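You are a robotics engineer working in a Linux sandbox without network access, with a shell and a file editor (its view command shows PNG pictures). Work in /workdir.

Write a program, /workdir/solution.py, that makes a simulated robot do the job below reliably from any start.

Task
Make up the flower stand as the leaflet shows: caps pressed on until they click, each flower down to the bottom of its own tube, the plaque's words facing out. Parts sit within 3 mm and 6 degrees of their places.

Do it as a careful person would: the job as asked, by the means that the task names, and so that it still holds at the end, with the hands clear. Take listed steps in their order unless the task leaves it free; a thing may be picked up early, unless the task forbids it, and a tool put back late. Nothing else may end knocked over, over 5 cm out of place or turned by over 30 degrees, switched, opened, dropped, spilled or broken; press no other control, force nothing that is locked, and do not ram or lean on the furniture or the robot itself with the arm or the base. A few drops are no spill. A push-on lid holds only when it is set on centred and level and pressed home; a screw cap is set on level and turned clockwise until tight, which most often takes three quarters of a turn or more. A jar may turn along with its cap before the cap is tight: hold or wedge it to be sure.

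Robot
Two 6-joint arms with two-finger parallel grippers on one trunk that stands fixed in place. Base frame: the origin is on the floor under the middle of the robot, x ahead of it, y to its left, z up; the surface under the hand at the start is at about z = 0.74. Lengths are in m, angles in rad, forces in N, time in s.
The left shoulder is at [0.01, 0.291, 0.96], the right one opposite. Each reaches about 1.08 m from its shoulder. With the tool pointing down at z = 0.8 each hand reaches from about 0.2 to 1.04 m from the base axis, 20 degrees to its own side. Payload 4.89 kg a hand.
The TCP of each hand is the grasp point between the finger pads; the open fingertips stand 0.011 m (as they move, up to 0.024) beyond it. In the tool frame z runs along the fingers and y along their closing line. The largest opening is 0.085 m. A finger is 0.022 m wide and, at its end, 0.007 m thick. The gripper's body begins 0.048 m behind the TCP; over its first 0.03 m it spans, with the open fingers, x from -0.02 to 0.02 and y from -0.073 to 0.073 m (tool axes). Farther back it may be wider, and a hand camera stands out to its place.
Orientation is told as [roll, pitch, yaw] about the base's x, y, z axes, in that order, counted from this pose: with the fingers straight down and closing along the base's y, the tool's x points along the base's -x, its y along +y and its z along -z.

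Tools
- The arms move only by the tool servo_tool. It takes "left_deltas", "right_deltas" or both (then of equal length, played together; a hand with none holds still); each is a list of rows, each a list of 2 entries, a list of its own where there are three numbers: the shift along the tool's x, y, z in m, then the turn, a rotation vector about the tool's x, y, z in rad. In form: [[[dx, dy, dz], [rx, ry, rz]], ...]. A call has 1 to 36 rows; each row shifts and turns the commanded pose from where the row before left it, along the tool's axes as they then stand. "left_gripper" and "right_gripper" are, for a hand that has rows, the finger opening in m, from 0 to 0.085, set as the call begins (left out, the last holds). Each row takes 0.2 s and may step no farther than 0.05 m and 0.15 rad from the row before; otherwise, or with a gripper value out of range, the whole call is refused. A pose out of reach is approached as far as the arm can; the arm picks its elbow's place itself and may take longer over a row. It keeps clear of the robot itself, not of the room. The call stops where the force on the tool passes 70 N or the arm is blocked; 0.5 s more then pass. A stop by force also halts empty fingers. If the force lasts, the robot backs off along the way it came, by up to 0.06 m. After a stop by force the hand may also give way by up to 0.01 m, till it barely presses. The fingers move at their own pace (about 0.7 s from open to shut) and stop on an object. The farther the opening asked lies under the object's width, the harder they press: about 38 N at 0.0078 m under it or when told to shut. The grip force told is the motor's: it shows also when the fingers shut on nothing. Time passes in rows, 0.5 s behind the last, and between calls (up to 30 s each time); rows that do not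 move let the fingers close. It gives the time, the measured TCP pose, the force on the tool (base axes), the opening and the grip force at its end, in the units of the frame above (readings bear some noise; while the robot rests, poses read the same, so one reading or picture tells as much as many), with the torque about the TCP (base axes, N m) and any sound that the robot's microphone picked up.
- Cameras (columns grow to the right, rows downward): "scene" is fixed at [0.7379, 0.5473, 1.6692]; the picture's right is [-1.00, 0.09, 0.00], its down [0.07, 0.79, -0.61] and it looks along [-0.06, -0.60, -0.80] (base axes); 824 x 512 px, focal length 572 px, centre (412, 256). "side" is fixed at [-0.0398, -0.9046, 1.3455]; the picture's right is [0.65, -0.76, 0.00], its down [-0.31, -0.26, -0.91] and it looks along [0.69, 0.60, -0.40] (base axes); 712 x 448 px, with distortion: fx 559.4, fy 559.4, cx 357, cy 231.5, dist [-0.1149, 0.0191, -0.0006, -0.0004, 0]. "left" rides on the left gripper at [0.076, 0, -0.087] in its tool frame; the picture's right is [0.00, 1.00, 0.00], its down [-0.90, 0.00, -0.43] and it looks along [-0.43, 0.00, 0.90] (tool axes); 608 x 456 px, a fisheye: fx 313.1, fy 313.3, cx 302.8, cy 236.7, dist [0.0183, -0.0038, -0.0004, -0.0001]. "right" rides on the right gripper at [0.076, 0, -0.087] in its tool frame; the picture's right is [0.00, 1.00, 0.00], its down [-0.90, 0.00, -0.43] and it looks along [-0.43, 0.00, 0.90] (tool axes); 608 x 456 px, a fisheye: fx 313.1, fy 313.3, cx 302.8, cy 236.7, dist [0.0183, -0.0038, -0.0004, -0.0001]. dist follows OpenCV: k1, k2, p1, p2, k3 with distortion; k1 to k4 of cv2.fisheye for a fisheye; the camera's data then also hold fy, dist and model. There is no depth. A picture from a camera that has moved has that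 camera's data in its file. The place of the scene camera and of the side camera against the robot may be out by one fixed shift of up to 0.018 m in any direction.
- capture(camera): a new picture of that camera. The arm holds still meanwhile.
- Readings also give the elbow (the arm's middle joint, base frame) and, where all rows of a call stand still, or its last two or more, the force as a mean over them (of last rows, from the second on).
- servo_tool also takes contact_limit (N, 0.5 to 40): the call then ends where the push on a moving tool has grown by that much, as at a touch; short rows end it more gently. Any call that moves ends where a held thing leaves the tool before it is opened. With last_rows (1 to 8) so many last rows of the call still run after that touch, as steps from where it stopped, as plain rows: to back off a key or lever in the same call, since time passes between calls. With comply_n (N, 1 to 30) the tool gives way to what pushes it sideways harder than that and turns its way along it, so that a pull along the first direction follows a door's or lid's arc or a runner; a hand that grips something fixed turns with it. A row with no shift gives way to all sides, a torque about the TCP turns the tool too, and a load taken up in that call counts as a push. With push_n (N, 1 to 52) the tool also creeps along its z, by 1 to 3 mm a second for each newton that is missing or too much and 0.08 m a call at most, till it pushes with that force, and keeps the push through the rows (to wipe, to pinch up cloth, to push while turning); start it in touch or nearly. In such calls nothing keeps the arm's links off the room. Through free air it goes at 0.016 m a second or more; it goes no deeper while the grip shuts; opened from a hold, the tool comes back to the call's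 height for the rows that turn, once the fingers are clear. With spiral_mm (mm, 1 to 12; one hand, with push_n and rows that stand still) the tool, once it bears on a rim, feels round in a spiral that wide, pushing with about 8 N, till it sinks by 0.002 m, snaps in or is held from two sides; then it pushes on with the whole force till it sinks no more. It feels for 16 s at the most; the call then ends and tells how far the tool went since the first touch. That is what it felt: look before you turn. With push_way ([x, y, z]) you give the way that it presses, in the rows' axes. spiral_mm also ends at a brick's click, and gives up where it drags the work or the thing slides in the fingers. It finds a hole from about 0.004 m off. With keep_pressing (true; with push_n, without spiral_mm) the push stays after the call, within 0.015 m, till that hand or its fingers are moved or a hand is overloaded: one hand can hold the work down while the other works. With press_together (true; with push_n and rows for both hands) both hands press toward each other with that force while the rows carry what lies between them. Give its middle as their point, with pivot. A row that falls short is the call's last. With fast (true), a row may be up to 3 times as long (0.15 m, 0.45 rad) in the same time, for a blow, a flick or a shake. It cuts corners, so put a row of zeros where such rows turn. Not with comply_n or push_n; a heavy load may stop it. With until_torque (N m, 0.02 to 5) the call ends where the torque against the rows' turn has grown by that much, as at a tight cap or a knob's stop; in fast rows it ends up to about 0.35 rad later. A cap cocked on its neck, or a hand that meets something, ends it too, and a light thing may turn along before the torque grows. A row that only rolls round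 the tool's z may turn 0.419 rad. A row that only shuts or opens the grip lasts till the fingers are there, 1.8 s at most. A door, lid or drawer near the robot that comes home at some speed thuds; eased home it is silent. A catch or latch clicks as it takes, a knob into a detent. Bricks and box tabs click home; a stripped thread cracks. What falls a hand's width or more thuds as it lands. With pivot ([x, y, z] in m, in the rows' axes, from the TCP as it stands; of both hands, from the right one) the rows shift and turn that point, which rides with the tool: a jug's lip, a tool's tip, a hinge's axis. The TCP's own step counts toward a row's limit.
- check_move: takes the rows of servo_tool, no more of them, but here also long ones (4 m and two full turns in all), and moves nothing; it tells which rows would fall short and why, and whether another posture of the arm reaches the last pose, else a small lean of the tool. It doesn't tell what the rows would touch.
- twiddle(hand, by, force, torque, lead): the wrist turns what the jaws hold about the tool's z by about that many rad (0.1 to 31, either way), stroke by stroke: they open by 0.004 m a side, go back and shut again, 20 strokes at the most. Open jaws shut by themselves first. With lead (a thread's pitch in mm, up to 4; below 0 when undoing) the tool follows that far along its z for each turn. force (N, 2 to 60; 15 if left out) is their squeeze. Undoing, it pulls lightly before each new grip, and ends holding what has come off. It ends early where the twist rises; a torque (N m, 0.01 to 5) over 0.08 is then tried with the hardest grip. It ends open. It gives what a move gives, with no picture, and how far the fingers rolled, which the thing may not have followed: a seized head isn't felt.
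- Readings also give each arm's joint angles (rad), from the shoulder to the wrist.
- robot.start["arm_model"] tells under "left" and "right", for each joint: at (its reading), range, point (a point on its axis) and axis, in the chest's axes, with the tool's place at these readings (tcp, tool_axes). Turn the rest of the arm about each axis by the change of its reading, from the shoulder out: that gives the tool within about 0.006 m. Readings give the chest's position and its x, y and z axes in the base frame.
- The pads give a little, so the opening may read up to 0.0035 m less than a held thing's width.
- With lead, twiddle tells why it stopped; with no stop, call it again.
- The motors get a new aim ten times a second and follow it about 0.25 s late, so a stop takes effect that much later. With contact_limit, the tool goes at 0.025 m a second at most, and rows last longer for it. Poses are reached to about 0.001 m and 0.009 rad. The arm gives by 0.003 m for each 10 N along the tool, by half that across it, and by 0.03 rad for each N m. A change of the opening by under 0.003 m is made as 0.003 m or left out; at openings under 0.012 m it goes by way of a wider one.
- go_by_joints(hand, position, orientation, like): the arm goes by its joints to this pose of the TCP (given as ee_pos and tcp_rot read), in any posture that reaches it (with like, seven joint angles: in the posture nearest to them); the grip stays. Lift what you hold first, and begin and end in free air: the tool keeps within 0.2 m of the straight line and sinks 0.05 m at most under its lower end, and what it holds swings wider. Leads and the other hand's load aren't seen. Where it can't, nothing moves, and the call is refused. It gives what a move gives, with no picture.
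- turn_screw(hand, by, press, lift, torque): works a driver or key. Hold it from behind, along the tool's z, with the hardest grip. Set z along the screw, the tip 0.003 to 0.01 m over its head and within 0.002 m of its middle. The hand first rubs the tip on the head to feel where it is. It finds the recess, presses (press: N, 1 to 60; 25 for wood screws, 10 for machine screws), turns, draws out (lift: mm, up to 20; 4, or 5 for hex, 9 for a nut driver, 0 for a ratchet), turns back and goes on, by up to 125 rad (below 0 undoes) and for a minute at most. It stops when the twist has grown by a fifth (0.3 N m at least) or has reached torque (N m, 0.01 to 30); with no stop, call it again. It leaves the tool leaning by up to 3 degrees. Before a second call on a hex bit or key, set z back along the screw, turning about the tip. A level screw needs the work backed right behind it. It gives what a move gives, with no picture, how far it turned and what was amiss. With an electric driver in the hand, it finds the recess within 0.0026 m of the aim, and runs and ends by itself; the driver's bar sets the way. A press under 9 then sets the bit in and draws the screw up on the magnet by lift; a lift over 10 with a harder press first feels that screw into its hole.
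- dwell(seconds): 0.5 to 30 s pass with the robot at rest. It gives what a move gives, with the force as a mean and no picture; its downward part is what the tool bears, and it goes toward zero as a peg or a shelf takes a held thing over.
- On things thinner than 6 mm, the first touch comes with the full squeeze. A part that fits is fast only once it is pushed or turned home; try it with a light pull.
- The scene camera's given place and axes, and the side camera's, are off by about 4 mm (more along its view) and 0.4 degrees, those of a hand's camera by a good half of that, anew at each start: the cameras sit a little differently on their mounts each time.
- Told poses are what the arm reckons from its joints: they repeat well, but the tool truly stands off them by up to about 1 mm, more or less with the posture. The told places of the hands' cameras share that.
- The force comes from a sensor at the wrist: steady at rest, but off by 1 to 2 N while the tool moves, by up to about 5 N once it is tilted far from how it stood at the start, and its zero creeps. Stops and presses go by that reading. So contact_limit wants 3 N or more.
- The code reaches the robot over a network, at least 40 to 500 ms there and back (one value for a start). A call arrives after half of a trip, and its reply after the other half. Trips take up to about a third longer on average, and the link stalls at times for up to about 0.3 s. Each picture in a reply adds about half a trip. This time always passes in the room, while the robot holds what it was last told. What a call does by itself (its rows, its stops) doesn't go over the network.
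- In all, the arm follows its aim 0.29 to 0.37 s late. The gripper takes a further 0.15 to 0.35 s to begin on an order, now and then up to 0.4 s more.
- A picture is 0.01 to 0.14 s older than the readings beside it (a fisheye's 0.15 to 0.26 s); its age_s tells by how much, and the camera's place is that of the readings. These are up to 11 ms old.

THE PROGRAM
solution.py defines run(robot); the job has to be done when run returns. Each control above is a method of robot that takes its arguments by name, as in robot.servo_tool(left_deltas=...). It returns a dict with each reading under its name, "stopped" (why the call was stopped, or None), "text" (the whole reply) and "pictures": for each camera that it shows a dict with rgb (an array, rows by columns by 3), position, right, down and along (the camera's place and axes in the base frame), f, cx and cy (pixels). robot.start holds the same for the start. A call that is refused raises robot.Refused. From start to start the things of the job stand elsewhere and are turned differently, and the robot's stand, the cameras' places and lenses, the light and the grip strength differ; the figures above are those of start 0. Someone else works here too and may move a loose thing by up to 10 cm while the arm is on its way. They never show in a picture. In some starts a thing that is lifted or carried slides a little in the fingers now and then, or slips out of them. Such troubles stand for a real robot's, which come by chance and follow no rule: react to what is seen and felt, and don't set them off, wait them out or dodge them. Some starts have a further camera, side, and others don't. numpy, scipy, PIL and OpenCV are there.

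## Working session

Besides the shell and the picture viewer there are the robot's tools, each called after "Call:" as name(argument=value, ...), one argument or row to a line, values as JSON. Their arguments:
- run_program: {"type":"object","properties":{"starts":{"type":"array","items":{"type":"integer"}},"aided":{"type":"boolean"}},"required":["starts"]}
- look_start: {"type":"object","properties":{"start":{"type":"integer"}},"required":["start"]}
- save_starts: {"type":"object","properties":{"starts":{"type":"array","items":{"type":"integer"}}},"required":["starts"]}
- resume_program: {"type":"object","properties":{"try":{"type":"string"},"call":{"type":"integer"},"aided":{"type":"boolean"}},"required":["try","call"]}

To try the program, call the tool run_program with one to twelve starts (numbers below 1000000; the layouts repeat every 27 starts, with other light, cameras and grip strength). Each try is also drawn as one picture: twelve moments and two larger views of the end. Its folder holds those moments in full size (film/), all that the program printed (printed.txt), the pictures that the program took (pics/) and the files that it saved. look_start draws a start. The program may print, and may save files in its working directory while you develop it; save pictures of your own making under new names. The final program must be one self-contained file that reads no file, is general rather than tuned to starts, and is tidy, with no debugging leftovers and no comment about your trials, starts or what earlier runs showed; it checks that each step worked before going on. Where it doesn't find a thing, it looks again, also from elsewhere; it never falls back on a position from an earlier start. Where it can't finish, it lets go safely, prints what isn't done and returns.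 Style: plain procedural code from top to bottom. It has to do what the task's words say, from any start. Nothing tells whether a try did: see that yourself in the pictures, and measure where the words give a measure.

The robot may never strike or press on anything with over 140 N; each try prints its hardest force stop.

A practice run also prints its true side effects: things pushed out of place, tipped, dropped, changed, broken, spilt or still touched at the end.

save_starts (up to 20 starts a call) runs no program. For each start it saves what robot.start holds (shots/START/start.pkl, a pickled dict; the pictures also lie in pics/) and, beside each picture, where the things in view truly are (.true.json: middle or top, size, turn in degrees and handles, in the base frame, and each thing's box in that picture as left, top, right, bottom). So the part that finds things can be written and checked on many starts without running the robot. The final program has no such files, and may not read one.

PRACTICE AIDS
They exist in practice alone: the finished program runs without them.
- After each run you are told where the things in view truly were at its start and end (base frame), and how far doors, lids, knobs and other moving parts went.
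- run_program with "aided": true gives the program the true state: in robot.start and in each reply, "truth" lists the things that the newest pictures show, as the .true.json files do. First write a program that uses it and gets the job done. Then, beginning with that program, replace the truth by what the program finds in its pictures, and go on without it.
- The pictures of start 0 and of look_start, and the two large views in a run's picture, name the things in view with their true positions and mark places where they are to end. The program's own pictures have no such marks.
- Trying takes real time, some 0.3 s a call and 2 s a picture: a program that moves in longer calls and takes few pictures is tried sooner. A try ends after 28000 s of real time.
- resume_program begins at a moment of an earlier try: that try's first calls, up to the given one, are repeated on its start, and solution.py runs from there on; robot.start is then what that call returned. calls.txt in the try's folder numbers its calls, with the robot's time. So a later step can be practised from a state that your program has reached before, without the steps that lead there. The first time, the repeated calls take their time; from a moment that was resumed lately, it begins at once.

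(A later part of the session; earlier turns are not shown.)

View /workdir/pics/ov0.png

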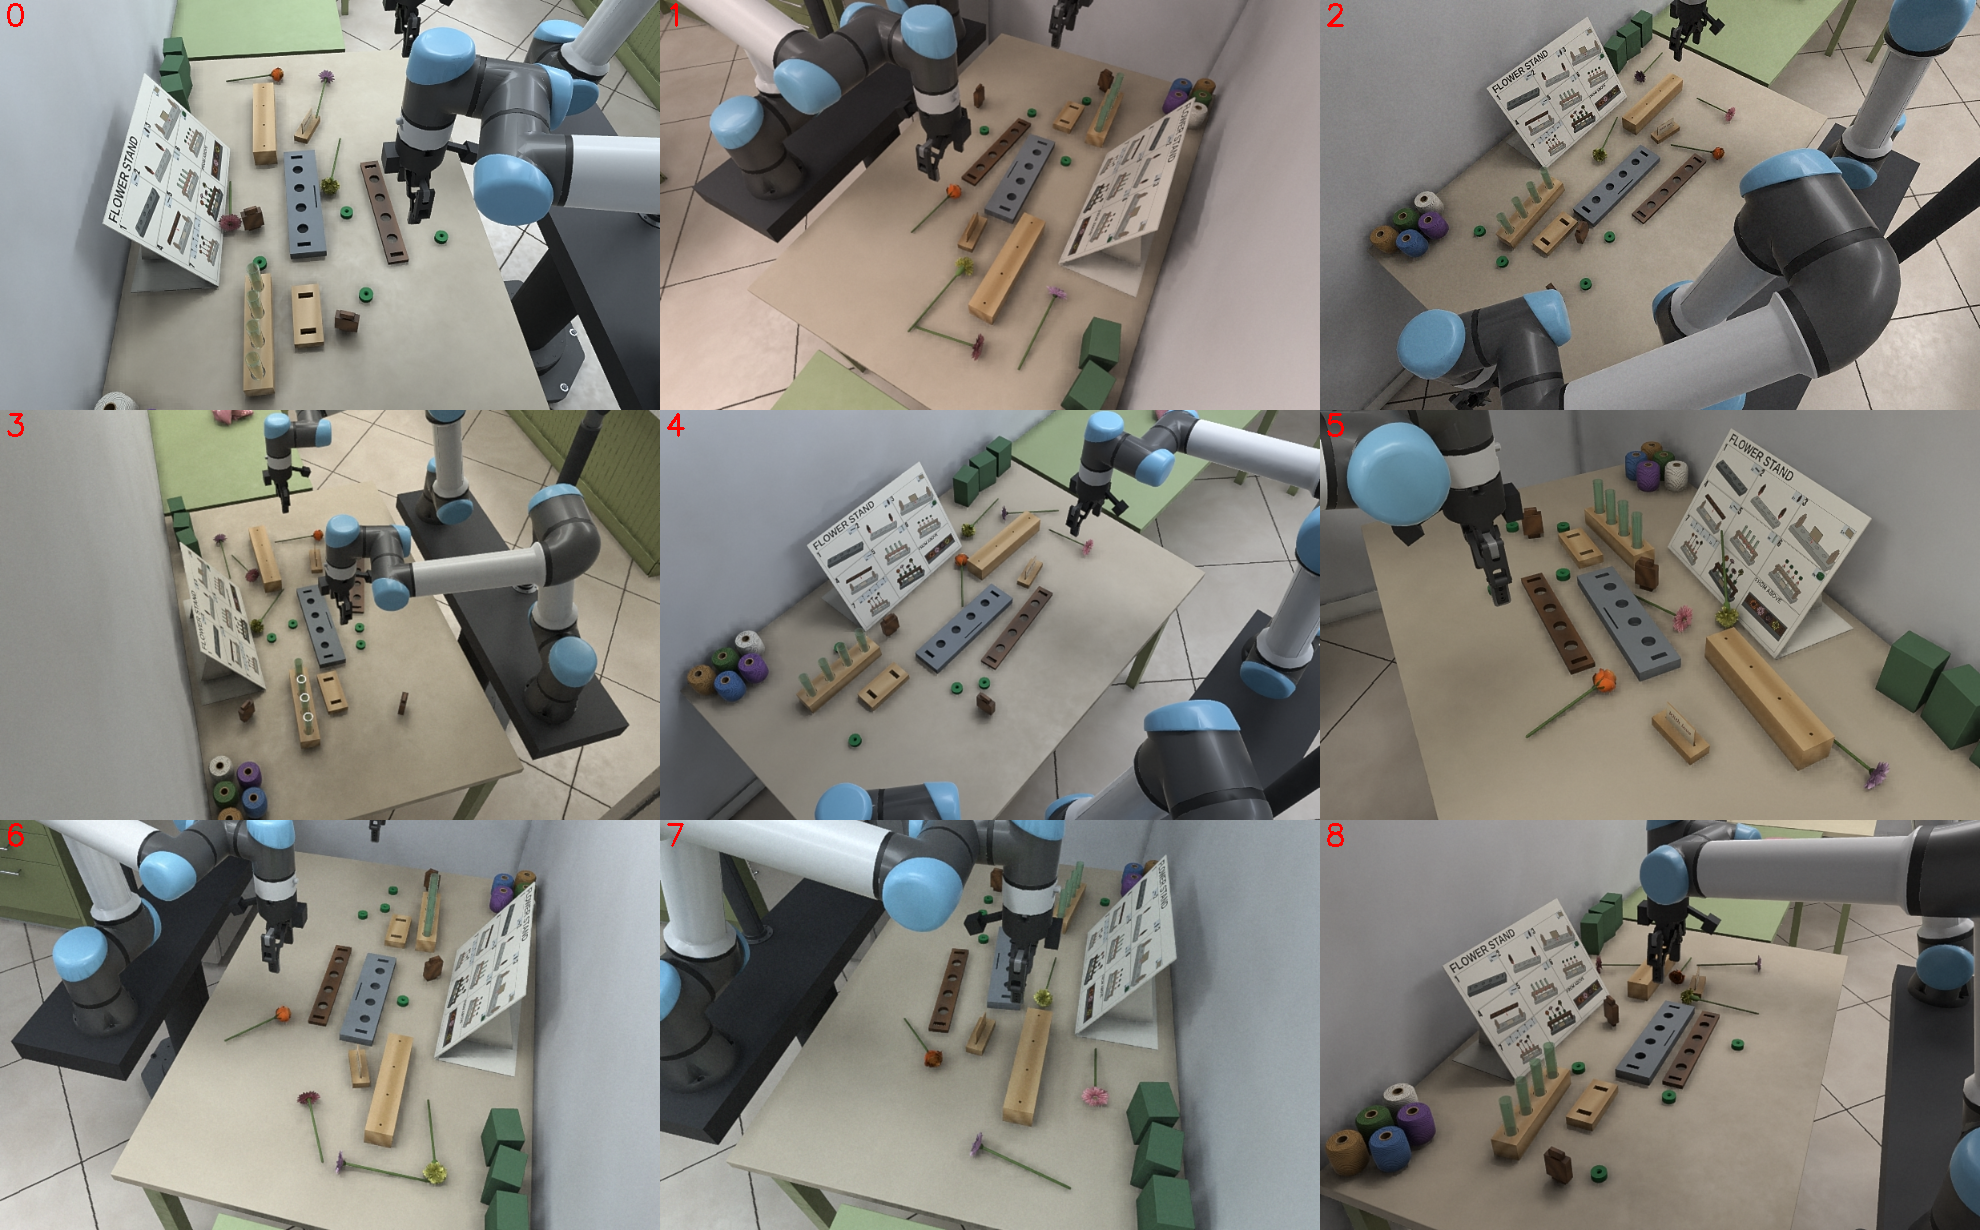

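View /workdir/pics/ov1.png

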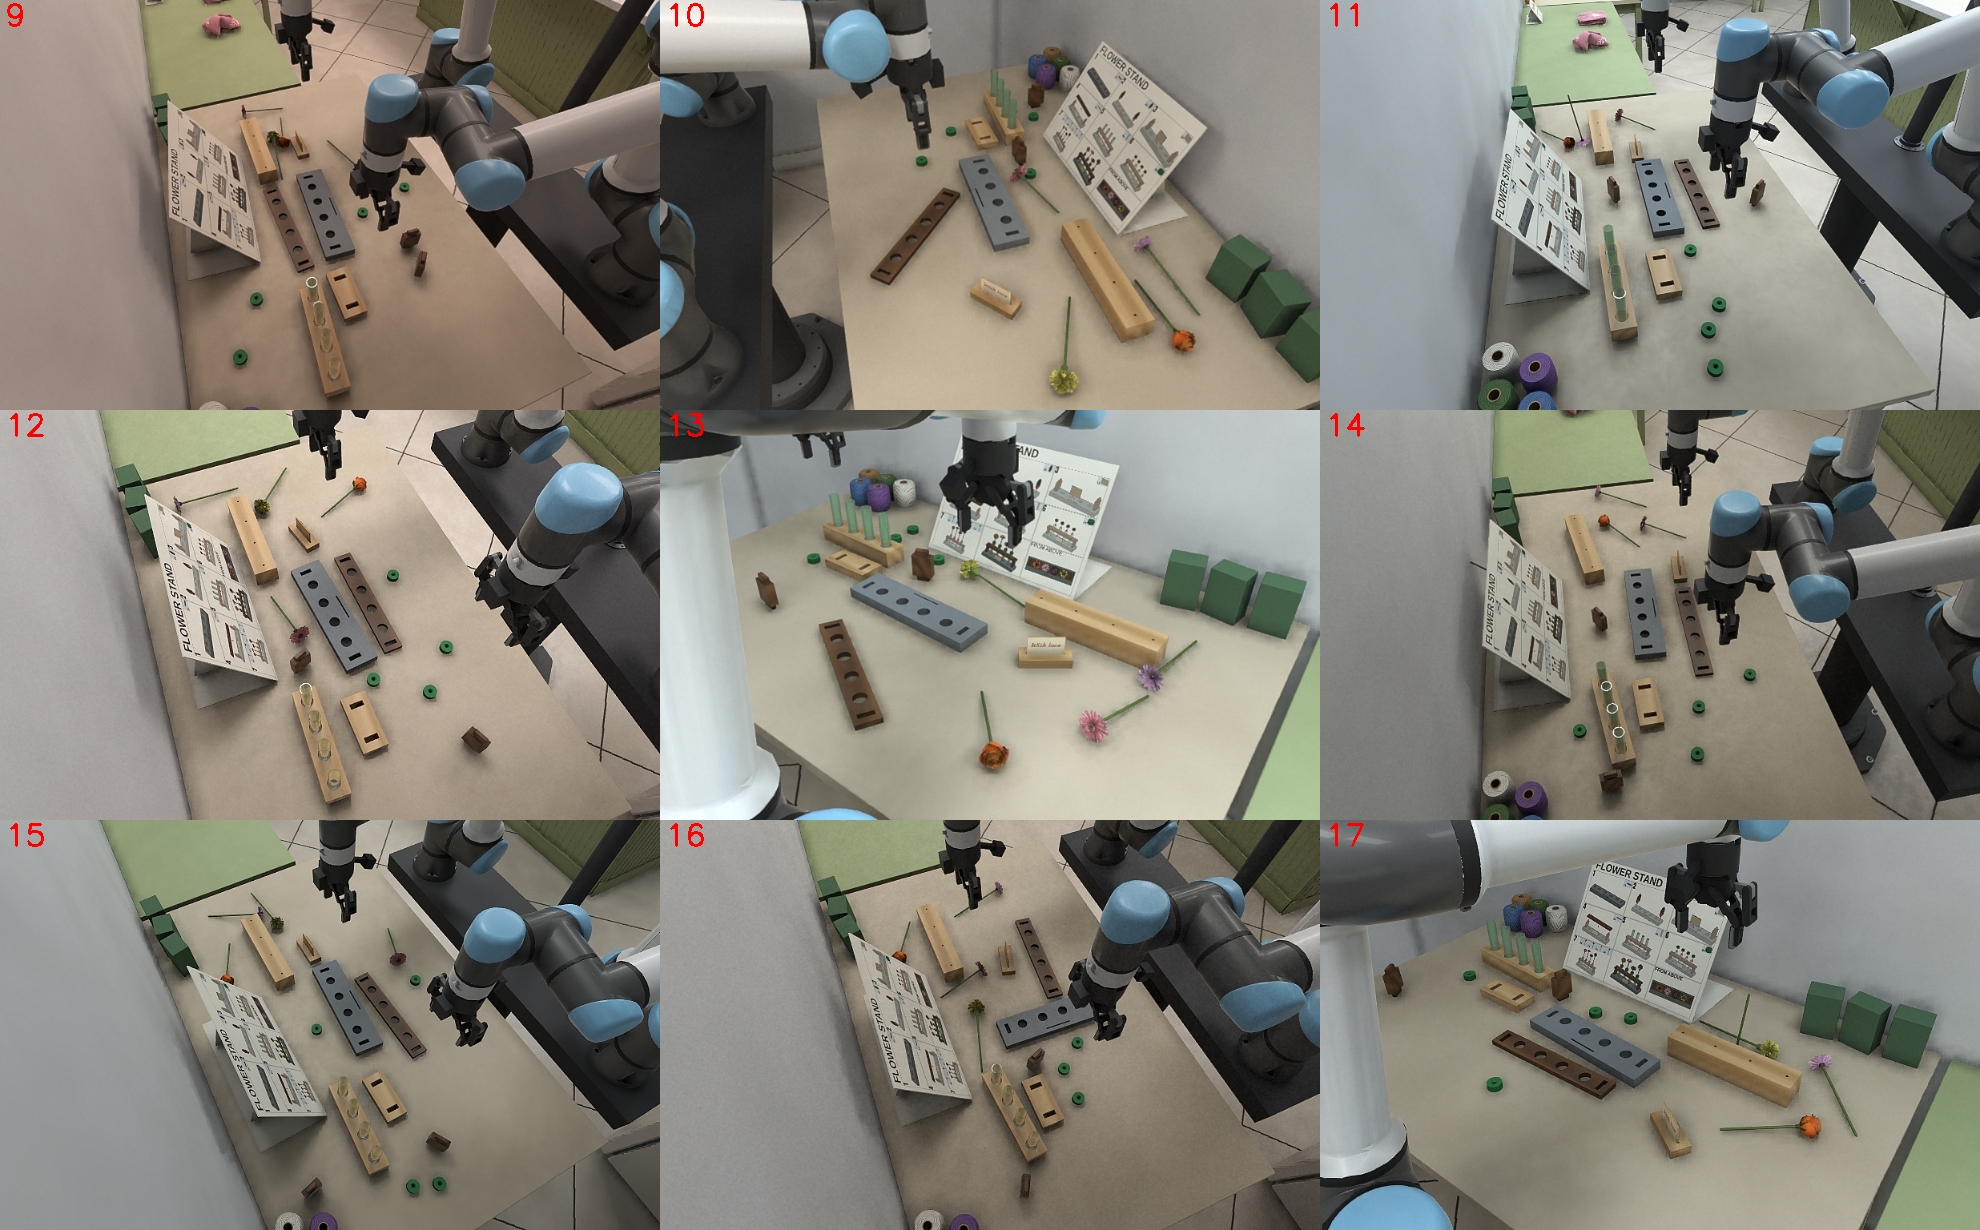

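View /workdir/pics/ov2.png

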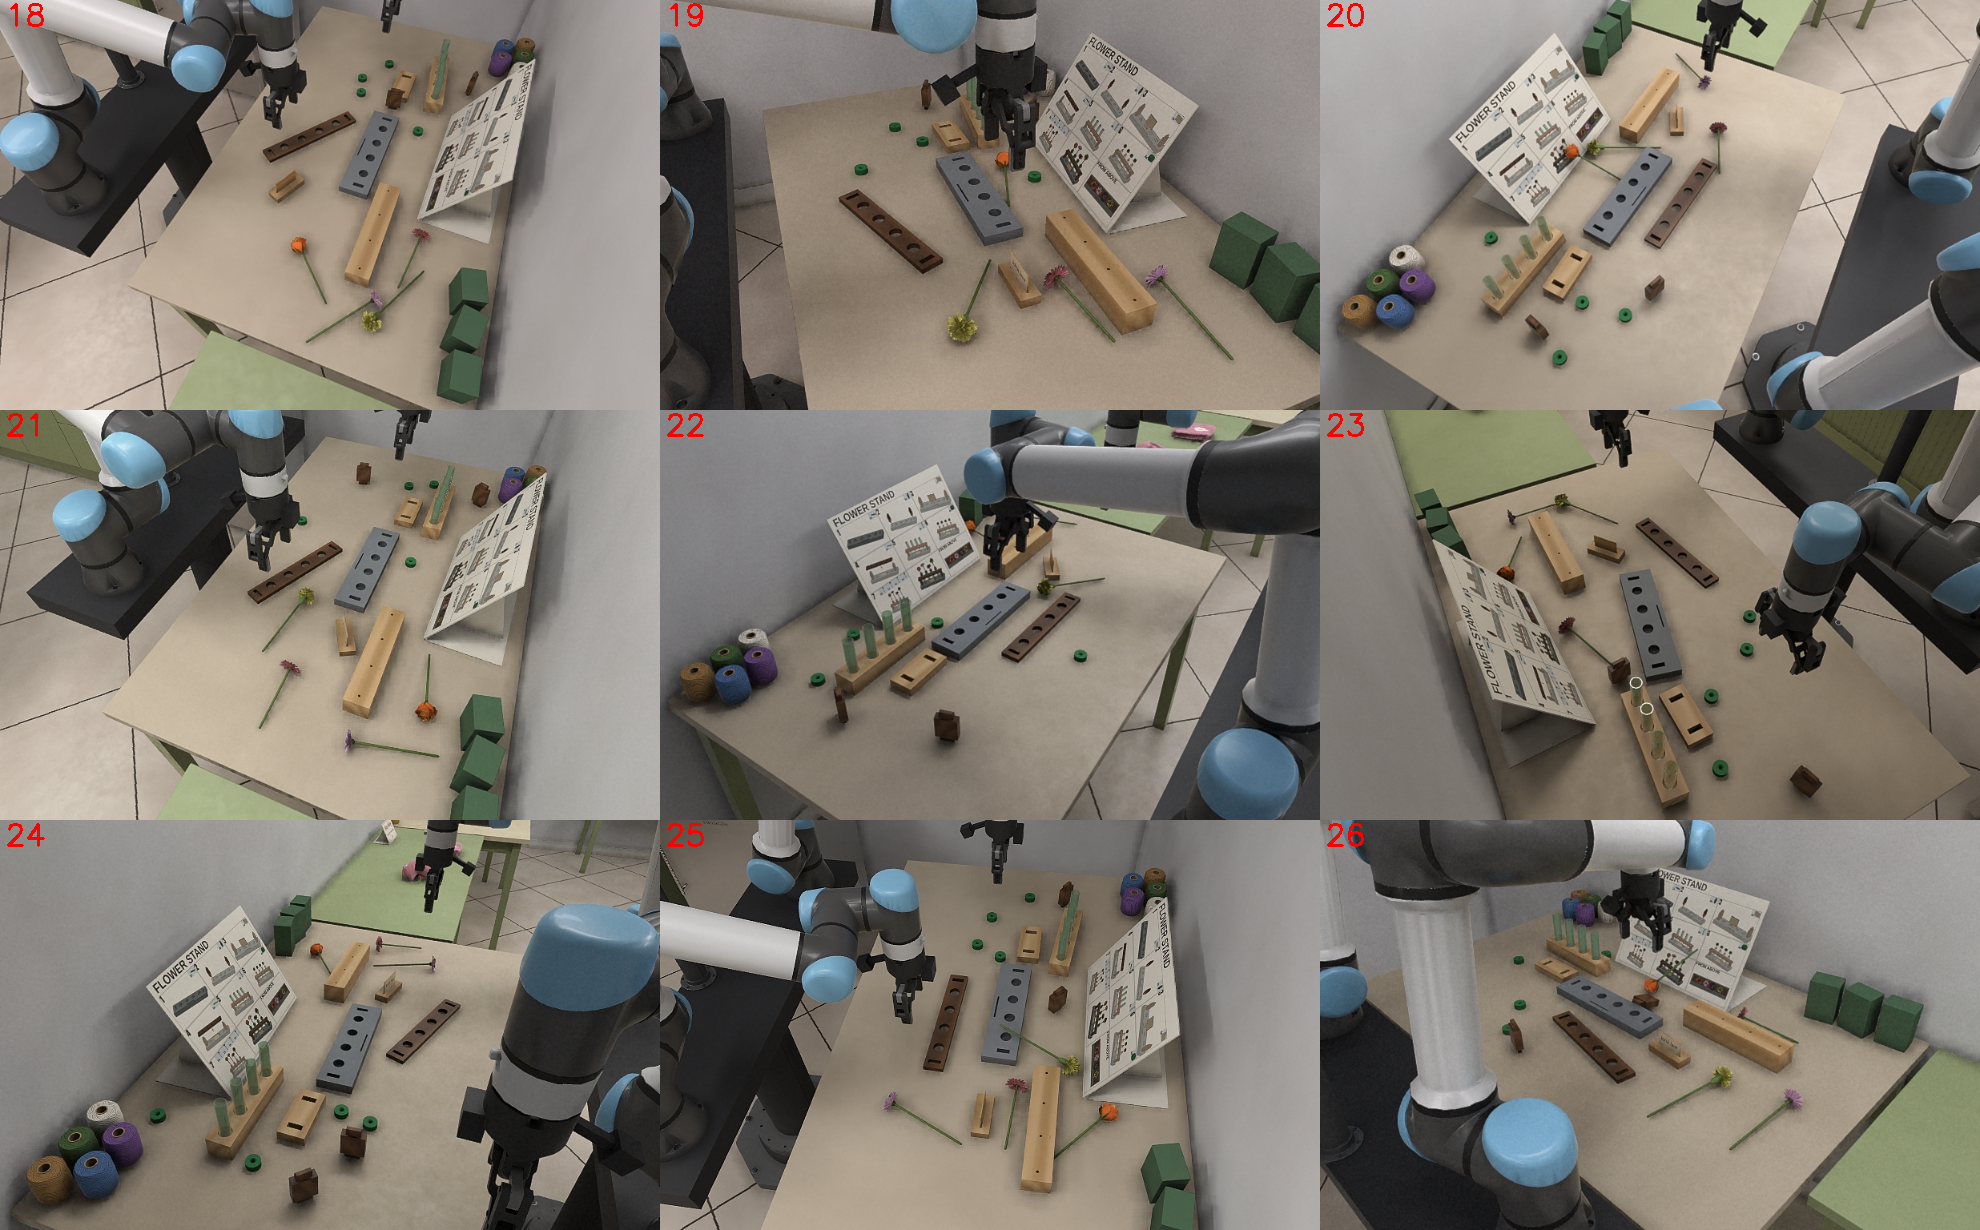

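```bash
cd /workdir; cat > truth.py <<'E'
import json,glob
def truth(s):
    out=[]
    for f in sorted(glob.glob(f'/workdir/shots/{s}/pics/*.true.json')):
        for t in json.load(open(f))['things']:
            if not any(o['name']==t['name'] and o['centre']==t['centre'] for o in out): out.append(t)
    return sorted(out,key=lambda t:(t['name'],t['centre'][1]))
E
python3 -c "
from truth import *
for s in range(30):
    T=truth(s)
    print(s,len(T),'; '.join(f\"{t['name'].split()[-1][:4]} {t['centre'][0]:.2f},{t['centre'][1]:.2f}\"+(f\" y{t['yaw']:.0f}\" if t['name'] not in('tube cap','water tube') else '')+(f\" z{t['centre'][2]:.3f} t{t['tilt']}\" if t['tilt'] else '') for t in T if t['name']!='water tube'))
import collections
c=collections.defaultdict(set)
for s in range(30):
    for t in truth(s): c[t['name']].add((tuple(t['size']),)+tuple(sorted(k for k in t if k not in ('name','centre','size','yaw','tilt','foot_top_z','box'))))
for k in c: print(k,c[k])
"
```

```text
0 16 plaq 0.70,-0.41 y-117; carn 0.64,-0.27 y172 z0.754 t84; dais 0.65,-0.54 y-14 z0.764 t90; gerb 0.91,-0.17 y-172 z0.756 t81; rose 0.85,-0.66 y-93 z0.752 t83; base 0.73,-0.15 y-90; post 0.85,-0.09 y-75; post 0.66,0.18 y-109; rail 0.54,-0.11 y-86; cap 0.63,-0.11; cap 0.84,0.01; cap 0.61,0.12
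1 16 plaq 0.59,-0.29 y-83; carn 0.62,-0.47 y177 z0.754 t84; dais 0.85,-0.43 y180 z0.754 t84; gerb 0.68,-0.55 y-24 z0.755 t81; rose 0.47,-0.27 y167 z0.752 t83; base 0.62,-0.05 y-87; post 0.35,0.17 y3; post 0.69,0.45 y-114; rail 0.51,0.01 y-96; cap 0.43,0.06; cap 0.53,0.21; cap 0.66,0.36
2 16 plaq 0.62,-0.21 y-103; carn 0.76,-0.07 y-151 z0.754 t84; dais 0.86,-0.45 y-169 z0.754 t84; gerb 0.55,-0.41 y141 z0.755 t81; rose 0.48,-0.21 y-73 z0.752 t83; base 0.61,0.05 y-92; post 0.57,0.26 y-161; post 0.50,0.44 y-102; rail 0.47,-0.04 y86; cap 0.51,0.21; cap 0.47,0.36; cap 0.83,0.43
3 16 plaq 0.55,-0.34 y-100; carn 0.76,-0.16 y143 z0.755 t84; dais 0.86,-0.44 y2 z0.754 t84; gerb 0.81,-0.38 y77 z0.755 t81; rose 0.58,-0.46 y-100 z0.752 t83; base 0.61,-0.06 y-91; post 0.90,0.21 y128; post 0.46,0.31 y-32; rail 0.43,-0.22 y72; cap 0.69,-0.08; cap 0.77,-0.05; cap 0.49,-0.01
4 16 plaq 0.75,-0.26 y-76; carn 1.02,-0.34 y-162 z0.754 t84; dais 0.91,-0.46 y144 z0.754 t84; gerb 0.74,-0.45 y148 z0.755 t81; rose 0.88,-0.10 y43 z0.752 t83; base 0.76,0.02 y-89; post 0.91,0.17 y176; post 0.55,0.17 y-86; rail 0.65,-0.09 y98; cap 0.60,0.11; cap 0.64,0.17; cap 0.97,0.30
5 16 plaq 0.73,-0.38 y-81; carn 0.99,-0.11 y173 z0.799 t118; dais 0.94,-0.50 y6 z0.754 t84; gerb 0.85,-0.08 y7 z0.754 t81; rose 0.59,-0.24 y102 z0.752 t83; base 0.77,-0.08 y-92; post 0.86,-0.00 y-143; post 0.72,0.31 y74; rail 0.65,-0.01 y89; cap 0.72,0.12; cap 0.57,0.14; cap 0.79,0.31
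6 16 plaq 0.69,-0.39 y-71; carn 0.88,-0.54 y14 z0.755 t84; dais 0.80,-0.64 y-84 z0.754 t84; gerb 0.64,-0.57 y84 z0.755 t81; rose 0.41,-0.32 y131 z0.752 t83; base 0.67,-0.14 y-91; post 0.82,-0.03 y127; post 0.76,0.39 y67; rail 0.55,-0.12 y-89; cap 0.76,-0.14; cap 0.57,0.20; cap 0.63,0.26
7 16 plaq 0.60,-0.17 y-95; carn 0.73,0.06 y0 z0.755 t84; dais 0.75,-0.46 y-99 z0.754 t84; gerb 0.87,-0.22 y-121 z0.755 t81; rose 0.46,-0.22 y43 z0.752 t83; base 0.61,0.09 y-83; post 0.56,0.40 y-168; post 0.49,0.48 y-100; rail 0.48,-0.02 y-84; cap 0.48,0.32; cap 0.48,0.41; cap 0.85,0.48
8 16 plaq 0.68,-0.30 y-81; carn 0.60,-0.23 y97 z0.755 t84; dais 0.63,-0.46 y-77 z0.754 t84; gerb 0.93,-0.34 y6 z0.755 t81; rose 0.75,-0.39 y-179 z0.752 t83; base 0.70,-0.02 y-91; post 0.84,-0.06 y-126; post 0.71,0.45 y82; rail 0.61,-0.03 y-90; cap 0.51,-0.07; cap 0.83,0.15; cap 0.60,0.17
9 16 plaq 0.63,-0.36 y-90; carn 0.72,-0.35 y-5 z0.755 t84; dais 0.51,-0.27 y-167 z0.754 t84; gerb 0.70,-0.60 y-32 z0.755 t81; rose 0.67,-0.46 y167 z0.752 t83; base 0.65,-0.07 y-93; post 0.47,0.13 y87; post 0.49,0.21 y-39; rail 0.77,-0.06 y-87; cap 0.38,-0.07; cap 0.55,-0.02; cap 0.91,0.13
10 16 plaq 0.60,-0.41 y-52; carn 0.69,-0.54 y-22 z0.754 t84; dais 0.96,-0.47 y-174 z0.754 t84; gerb 0.80,-0.14 y-143 z0.756 t81; rose 0.89,-0.54 y-1 z0.752 t83; base 0.68,-0.12 y-91; post 0.80,-0.00 y9; post 0.95,0.24 y-89; rail 0.49,-0.17 y-134; cap 0.81,-0.06; cap 0.55,0.08; cap 0.66,0.19
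11 16 plaq 0.76,-0.22 y-94; carn 1.11,-0.08 y139 z0.755 t84; dais 0.95,-0.32 y-69 z0.836 t171; gerb 0.73,-0.40 y-70 z0.755 t81; rose 1.02,-0.36 y-146 z0.752 t83; base 0.74,0.02 y-91; post 0.87,0.00 y17; post 0.47,0.10 y-51; rail 0.63,0.02 y-90; cap 0.69,0.41; cap 0.73,0.47; cap 0.75,0.55
12 16 plaq 0.68,-0.35 y-77; carn 0.71,-0.56 y146 z0.754 t84; dais 0.90,-0.60 y98 z0.754 t84; gerb 0.82,-0.12 y69 z0.755 t81; rose 0.52,-0.44 y-69 z0.752 t83; base 0.70,-0.09 y-85; post 0.83,0.02 y112; post 0.54,0.33 y23; rail 0.60,-0.09 y-89; cap 0.51,-0.14; cap 0.48,0.10; cap 0.68,0.12
13 16 plaq 0.67,-0.25 y-54; carn 0.82,-0.03 y176 z0.754 t84; dais 0.81,-0.45 y-95 z0.754 t84; gerb 0.62,-0.43 y134 z0.755 t81; rose 0.46,-0.27 y-48 z0.752 t83; base 0.64,0.05 y88; post 0.76,0.13 y-161; post 0.48,0.32 y-9; rail 0.43,0.03 y61; cap 0.84,0.16; cap 0.93,0.32; cap 0.66,0.41
14 16 plaq 0.56,-0.25 y-95; carn 1.08,-0.23 y-53 z0.834 t142; dais 0.69,-0.63 y61 z0.754 t84; gerb 0.57,-0.43 y-62 z0.755 t81; rose 0.72,-0.45 y36 z0.752 t83; base 0.70,-0.10 y-93; post 0.83,-0.07 y-151; post 0.86,0.39 y-86; rail 0.58,-0.01 y-92; cap 0.47,0.17; cap 0.62,0.23; cap 0.92,0.24
15 16 plaq 0.60,-0.34 y-89; carn 0.66,-0.56 y-168 z0.754 t84; dais 0.76,-0.59 y-121 z0.754 t83; gerb 0.35,-0.23 y37 z0.755 t81; rose 0.85,-0.41 y155 z0.752 t83; base 0.59,-0.10 y-94; post 0.92,0.32 y-76; post 0.59,0.37 y-150; rail 0.49,-0.01 y-88; cap 0.71,-0.07; cap 0.70,0.42; cap 0.64,0.45
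16 16 plaq 0.55,-0.15 y-105; carn 0.72,0.06 y-10 z0.754 t84; dais 0.55,-0.41 y-74 z0.754 t84; gerb 0.71,-0.12 y161 z0.755 t81; rose 0.82,-0.34 y151 z0.752 t83; base 0.51,0.09 y178; post 0.62,0.20 y112; post 0.77,0.47 y149; rail 0.45,-0.13 y-96; cap 0.48,0.19; cap 0.55,0.24; cap 0.55,0.33
17 16 plaq 0.55,-0.43 y-124; carn 0.87,-0.39 y-8 z0.755 t84; dais 0.82,-0.65 y134 z0.754 t84; gerb 0.83,-0.42 y-113 z0.818 t175; rose 0.67,-0.58 y31 z0.752 t83; base 0.67,-0.14 y-94; post 0.77,0.04 y79; post 0.55,0.39 y-61; rail 0.57,-0.11 y-89; cap 0.80,-0.15; cap 0.77,-0.07; cap 0.70,0.31
18 16 plaq 0.55,-0.18 y-115; carn 0.92,-0.38 y-19 z0.754 t84; dais 0.82,-0.47 y143 z0.754 t84; gerb 0.93,-0.27 y51 z0.755 t81; rose 0.71,-0.39 y-135 z0.752 t83; base 0.73,0.03 y-90; post 0.74,0.24 y95; post 0.96,0.41 y-8; rail 0.53,0.03 y53; cap 0.84,0.17; cap 0.60,0.34; cap 0.67,0.45
19 16 plaq 0.63,-0.36 y-90; carn 0.55,-0.36 y-29 z0.754 t84; dais 0.87,-0.54 y-175 z0.754 t84; gerb 0.71,-0.46 y70 z0.755 t81; rose 0.74,-0.04 y-30 z0.753 t84; base 0.66,-0.07 y-90; post 0.92,0.18 y-53; post 0.69,0.41 y-28; rail 0.45,-0.11 y110; cap 0.81,-0.05; cap 0.62,0.21; cap 0.57,0.31
20 16 plaq 0.73,-0.32 y-63; carn 0.82,-0.16 y129 z0.754 t84; dais 0.79,-0.55 y-124 z0.754 t84; gerb 0.57,-0.28 y-97 z0.755 t81; rose 0.85,-0.05 y-79 z0.775 t71; base 0.72,-0.02 y-93; post 0.53,0.20 y-19; post 0.72,0.40 y78; rail 0.59,-0.07 y-94; cap 0.97,0.26; cap 0.67,0.30; cap 0.65,0.43
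21 16 plaq 0.68,-0.34 y-63; carn 0.53,-0.35 y177 z0.754 t84; dais 0.87,-0.57 y-74 z0.754 t84; gerb 0.60,-0.56 y56 z0.755 t81; rose 0.90,-0.40 y8 z0.752 t83; base 0.66,-0.09 y-91; post 0.50,0.31 y101; post 0.89,0.34 y64; rail 0.47,-0.17 y-116; cap 0.76,-0.02; cap 0.39,0.04; cap 0.65,0.35
22 16 plaq 0.71,-0.26 y-56; carn 0.62,-0.22 y153 z0.754 t84; dais 0.86,-0.52 y118 z0.754 t84; gerb 0.93,-0.39 y58 z0.755 t81; rose 0.97,-0.31 y-98 z0.753 t84; base 0.73,0.05 y-91; post 0.57,0.42 y-71; post 0.79,0.49 y-127; rail 0.59,-0.01 y-92; cap 0.46,0.04; cap 0.82,0.13; cap 0.97,0.28
23 16 plaq 0.74,-0.18 y-53; carn 0.73,-0.37 y45 z0.754 t84; dais 0.85,-0.44 y99 z0.754 t84; gerb 0.91,0.09 y-100 z0.755 t81; rose 0.98,-0.28 y148 z0.752 t83; base 0.75,0.09 y-104; post 0.88,0.20 y-84; post 0.67,0.58 y-165; rail 0.57,-0.10 y-79; cap 0.52,0.19; cap 0.58,0.27; cap 0.79,0.48
24 16 plaq 0.68,-0.24 y-103; carn 1.04,-0.17 y-131 z0.756 t83; dais 0.67,-0.40 y-77 z0.754 t84; gerb 0.71,-0.52 y-6 z0.755 t81; rose 0.92,-0.33 y38 z0.752 t83; base 0.71,0.04 y-88; post 0.61,0.36 y95; post 0.67,0.48 y133; rail 0.55,-0.10 y-109; cap 0.67,0.26; cap 0.60,0.27; cap 0.79,0.44
25 16 plaq 0.69,-0.27 y-90; carn 0.80,-0.08 y55 z0.775 t100; dais 0.57,-0.30 y-111 z0.754 t84; gerb 0.76,-0.26 y54 z0.755 t81; rose 0.92,-0.28 y135 z0.752 t83; base 0.71,0.04 y-91; post 0.83,0.07 y-41; post 0.83,0.50 y-34; rail 0.56,-0.01 y88; cap 0.67,0.24; cap 0.59,0.28; cap 0.72,0.52
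26 16 plaq 0.57,-0.21 y-94; carn 0.50,-0.34 y83 z0.754 t84; dais 0.53,-0.50 y85 z0.754 t84; gerb 0.81,-0.32 y69 z0.755 t81; rose 0.80,-0.01 y-68 z0.807 t131; base 0.62,0.05 y-90; post 0.69,-0.01 y1 z0.757 t71; post 0.35,0.07 y161; rail 0.48,-0.04 y79; cap 0.46,0.23; cap 0.82,0.28; cap 0.61,0.44
27 16 plaq 0.70,-0.41 y-117; carn 0.64,-0.27 y172 z0.754 t84; dais 0.65,-0.54 y-14 z0.764 t90; gerb 0.91,-0.17 y-172 z0.756 t81; rose 0.85,-0.66 y-93 z0.752 t83; base 0.73,-0.15 y-90; post 0.85,-0.09 y-75; post 0.66,0.18 y-109; rail 0.54,-0.11 y-86; cap 0.63,-0.11; cap 0.84,0.01; cap 0.61,0.12
28 16 plaq 0.59,-0.29 y-83; carn 0.62,-0.47 y177 z0.754 t84; dais 0.85,-0.43 y180 z0.754 t84; gerb 0.68,-0.55 y-24 z0.755 t81; rose 0.47,-0.27 y167 z0.752 t83; base 0.62,-0.05 y-87; post 0.35,0.17 y3; post 0.69,0.45 y-114; rail 0.51,0.01 y-96; cap 0.43,0.06; cap 0.53,0.21; cap 0.66,0.36
29 16 plaq 0.62,-0.21 y-103; carn 0.76,-0.07 y-151 z0.754 t84; dais 0.86,-0.45 y-169 z0.754 t84; gerb 0.55,-0.41 y141 z0.755 t81; rose 0.48,-0.21 y-73 z0.752 t83; base 0.61,0.05 y-92; post 0.57,0.26 y-161; post 0.50,0.44 y-102; rail 0.47,-0.04 y86; cap 0.51,0.21; cap 0.47,0.36; cap 0.83,0.43
gift plaque {((0.07, 0.003, 0.052),)}
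short carnation {((0.051, 0.051, 0.219),)}
short daisy {((0.054, 0.05, 0.196),)}
short gerbera {((0.055, 0.055, 0.159),)}
short rose {((0.047, 0.045, 0.184),)}
slate stand base {((0.32, 0.084, 0.024),)}
stand post {((0.018, 0.048, 0.081),)}
top rail {((0.31, 0.048, 0.012),)}
tube cap {((0.032, 0.03, 0.014),)}
water tube {((0.025, 0.025, 0.115),)}
```

```bash
mkdir -p /workdir/dev && cd /workdir && cat > dev/base.py <<'E'
import numpy as np, cv2, math
from scipy.spatial.transform import Rotation as Rot
R0 = np.diag([-1., 1., -1.])
def rpy(r, p, y): return Rot.from_euler('xyz', [r, p, y]).as_matrix() @ R0
S = {}
def pose(h):
    r = S['r']
    return np.array(r[h + '_ee_pos']), rpy(*r[h + '_tcp_rot'])
def rows_to(p0, Ra, p1, Rb, step=0.045, turn=0.14):
    rv = Rot.from_matrix(Ra.T @ Rb).as_rotvec()
    n = max(1, int(math.ceil(max(np.linalg.norm(p1 - p0) / step, np.linalg.norm(rv) / turn))))
    rows = []; R = Ra
    for i in range(n):
        rows.append([(R.T @ (p1 - p0) / n).tolist(), (rv / n).tolist()])
        R = R @ Rot.from_rotvec(rv / n).as_matrix()
    return rows
def move(robot, h, p, R, grip=None, step=0.045, **kw):
    p0, Ra = pose(h)
    rows = rows_to(p0, Ra, np.array(p, float), R, step)
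    while rows:
        a = {h + '_deltas': rows[:36]}
        if grip is not None: a[h + '_gripper'] = grip
        S['r'] = robot.servo_tool(**a, **kw)
        rows = rows[36:]
        if S['r']['stopped']: print('stopped', S['r']['stopped']); break
    return S['r']
E
python3 - <<'E'
import json,numpy as np
c=json.load(open('/workdir/shots/0/pics/000_scene.json'))
def ray(u,v): return np.array(c['along'])+np.array(c['right'])*(u-c['cx'])/c['f']+np.array(c['down'])*(v-c['cy'])/c['f']
for u,v in[(272,359),(287,188),(165,365)]:
    d=ray(u,v);print(np.array(c['position'])+d*(0.74-c['position'][2])/d[2])
E
cat dev/base.py > solution.py; cat >> solution.py <<'E'
def run(robot):
    S['r'] = robot.start
    r = move(robot, 'left', [0.55, 0.35, 1.08], rpy(0,0,0))
    print(r['text']); print(r.keys(), r['pictures'].keys())
    for p, pit in [([0.74,-0.16,1.05], -0.5), ([0.86,-0.07,0.95], -0.5), ([0.86,-0.25,0.95], -0.5), ([0.92,-0.07,1.03], -0.5), ([0.92,-0.25,1.03], -0.5), ([0.86,-0.27,0.87], -0.45)]:
        r = move(robot, 'right', p, rpy(0, pit, 0))
        print(r['right_ee_pos'], r['right_tcp_rot'], r['time'], r['pictures'].keys())
        r = robot.capture(camera='right')
    print(r['text']); print(r.keys())
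E
```

```text
[0.94369534 0.0514745  0.74      ]
[ 0.93307998 -0.37326589  0.74      ]
[1.13291691 0.04557255 0.74      ]
```

Call:
run_program(
  starts=[0],
  aided=true,
)

```text
start 0: the program ran to its end; ended at 14 s after 13 calls; force stops 0; side effects: none; picture: runs/004_start0/film.png
truly, at the start (base frame, m): slate stand base middle [0.731, -0.155, 0.752], turned -90.0 degrees; stand post middle [0.855, -0.09, 0.78], turned -75.0 degrees; stand post middle [0.663, 0.185, 0.78], turned -109.0 degrees; top rail middle [0.537, -0.114, 0.746], turned -86.0 degrees; water tube middle [0.843, 0.27, 0.805], turned -90.0 degrees; short rose middle [0.853, -0.656, 0.752], turned -93.0 degrees; water tube middle [0.843, 0.21, 0.805], turned -90.0 degrees; short daisy middle [0.651, -0.535, 0.764], turned -14.0 degrees; water tube middle [0.843, 0.15, 0.805], turned -90.0 degrees; short gerbera middle [0.913, -0.165, 0.756], turned -172.0 degrees; water tube middle [0.843, 0.09, 0.805], turned -90.0 degrees; short carnation middle [0.643, -0.268, 0.754], turned 172.0 degrees; gift plaque middle [0.704, -0.414, 0.772], turned -117.0 degrees; tube cap middle [0.612, 0.115, 0.747], turned 71.0 degrees; tube cap middle [0.628, -0.109, 0.747], turned 3.0 degrees; tube cap middle [0.842, 0.014, 0.747], turned 0.0 degrees
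truly, at the end (base frame, m): slate stand base middle [0.731, -0.155, 0.752], turned -90.0 degrees; stand post middle [0.855, -0.09, 0.78], turned -75.0 degrees; stand post middle [0.663, 0.185, 0.78], turned -109.0 degrees; top rail middle [0.537, -0.114, 0.746], turned -86.0 degrees; water tube middle [0.843, 0.27, 0.805], turned -90.0 degrees; short rose middle [0.853, -0.656, 0.752], turned -93.0 degrees; water tube middle [0.843, 0.21, 0.805], turned -90.0 degrees; short daisy middle [0.651, -0.535, 0.764], turned -14.0 degrees; water tube middle [0.843, 0.15, 0.805], turned -90.0 degrees; short gerbera middle [0.913, -0.165, 0.756], turned -172.0 degrees; water tube middle [0.843, 0.09, 0.805], turned -90.0 degrees; short carnation middle [0.643, -0.268, 0.754], turned 172.0 degrees; gift plaque middle [0.704, -0.414, 0.772], turned -117.0 degrees; tube cap middle [0.612, 0.115, 0.747], turned 71.0 degrees; tube cap middle [0.628, -0.109, 0.747], turned 3.0 degrees; tube cap middle [0.842, 0.014, 0.747], turned 0.0 degrees
time: 2.0
left_ee_pos: [0.55, 0.3504, 1.0796]
left_tcp_rot: [-0.004, 0.0, 0.002]
left_force: [-0.5, -0.3, -0.2]
left_moment: [0.06, -0.07, -0.01]
left_gripper_width: 0.0853
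left_gripper_force: 0.0
left_joint angles: [-0.134, -0.024, 0.0, 1.758, 1.731, 1.567, -0.134]
left_elbow: [0.0509, 0.4119, 1.3851]
right_ee_pos: [0.4775, -0.3601, 1.0544]
right_tcp_rot: [0.002, -0.002, 0.0]
right_force: [0.3, -0.5, 0.2]
right_moment: [0.07, 0.04, 0.0]
right_gripper_width: 0.0853
right_gripper_force: 0.0
right_joint angles: [-0.182, -0.199, 0.0, 1.977, 1.778, 1.569, -0.182]
right_elbow: [-0.0219, -0.3981, 1.377]
left joints allow a turn about the tool's z of: [2.793, -3.142]
chest position: [0.0002, 0.0, 0.96]
chest axes: [[1.0, 0.0001, 0.0], [-0.0001, 1.0, 0.0], [0.0, 0.0, 1.0]]
dict_keys(['stopped', 'text', 'time', 'left_ee_pos', 'left_tcp_rot', 'left_force', 'left_moment', 'left_gripper_width', 'left_gripper_force', 'left_joint angles', 'left_elbow', 'right_ee_pos', 'right_tcp_rot', 'right_force', 'right_moment', 'right_gripper_width', 'right_gripper_force', 'right_joint angles', 'right_elbow', "left joints allow a turn about the tool's z of", 'chest position', 'chest axes', 'truth', 'pictures']) dict_keys([])
[0.7396, -0.1603, 1.0498] [-0.004, -0.494, -0.005] 4.3 dict_keys([])
[0.8603, -0.0689, 0.9505] [0.004, -0.499, 0.0] 6.2 dict_keys([])
[0.8603, -0.2501, 0.9508] [-0.002, -0.504, 0.005] 8.0 dict_keys([])
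[0.9199, -0.0694, 1.0299] [-0.002, -0.499, 0.002] 9.9 dict_keys([])
[0.9203, -0.2501, 1.0296] [0.004, -0.501, 0.0] 11.8 dict_keys([])
[0.8607, -0.2703, 0.8701] [-0.001, -0.453, -0.003] 13.4 dict_keys([])
taken
dict_keys(['stopped', 'text', 'taken', 'truth', 'pictures'])
```

```bash
cd /workdir; ls -R runs/004_start0; cat runs/004_start0/calls.txt; python3 -c "
import cv2,glob,numpy as np
f=sorted(glob.glob('runs/004_start0/pics/*right.png'))[-6:]
ims=[cv2.rotate(cv2.imread(x),cv2.ROTATE_180) for x in f]
cv2.imwrite('pics/a.png',np.vstack([np.hstack(ims[:3]),np.hstack(ims[3:])]))"
```

```text
runs/004_start0:
calls.txt
film
film.png
pics
printed.txt
solution.py

runs/004_start0/film:
00_0s.png
01_0s.png
02_6s.png
03_6s.png
04_6s.png
05_6s.png
06_12s.png
07_12s.png
08_12s.png
09_12s.png
10_14s.png
11_14s.png

runs/004_start0/pics:
000_left.json
000_left.png
000_right.json
000_right.png
000_scene.json
000_scene.png
000_side.json
000_side.png
003_right.json
003_right.png
006_right.json
006_right.png
008_right.json
008_right.png
010_right.json
010_right.png
013_right.json
013_right.png
015_right.json
015_right.png
1 2.0 s servo_tool
2 4.3 s servo_tool
3 4.4 s capture
4 6.2 s servo_tool
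5 6.2 s capture
6 8.0 s servo_tool
7 8.1 s capture
8 9.9 s servo_tool
9 10.0 s capture
10 11.8 s servo_tool
11 11.8 s capture
12 13.4 s servo_tool
13 13.5 s capture
```

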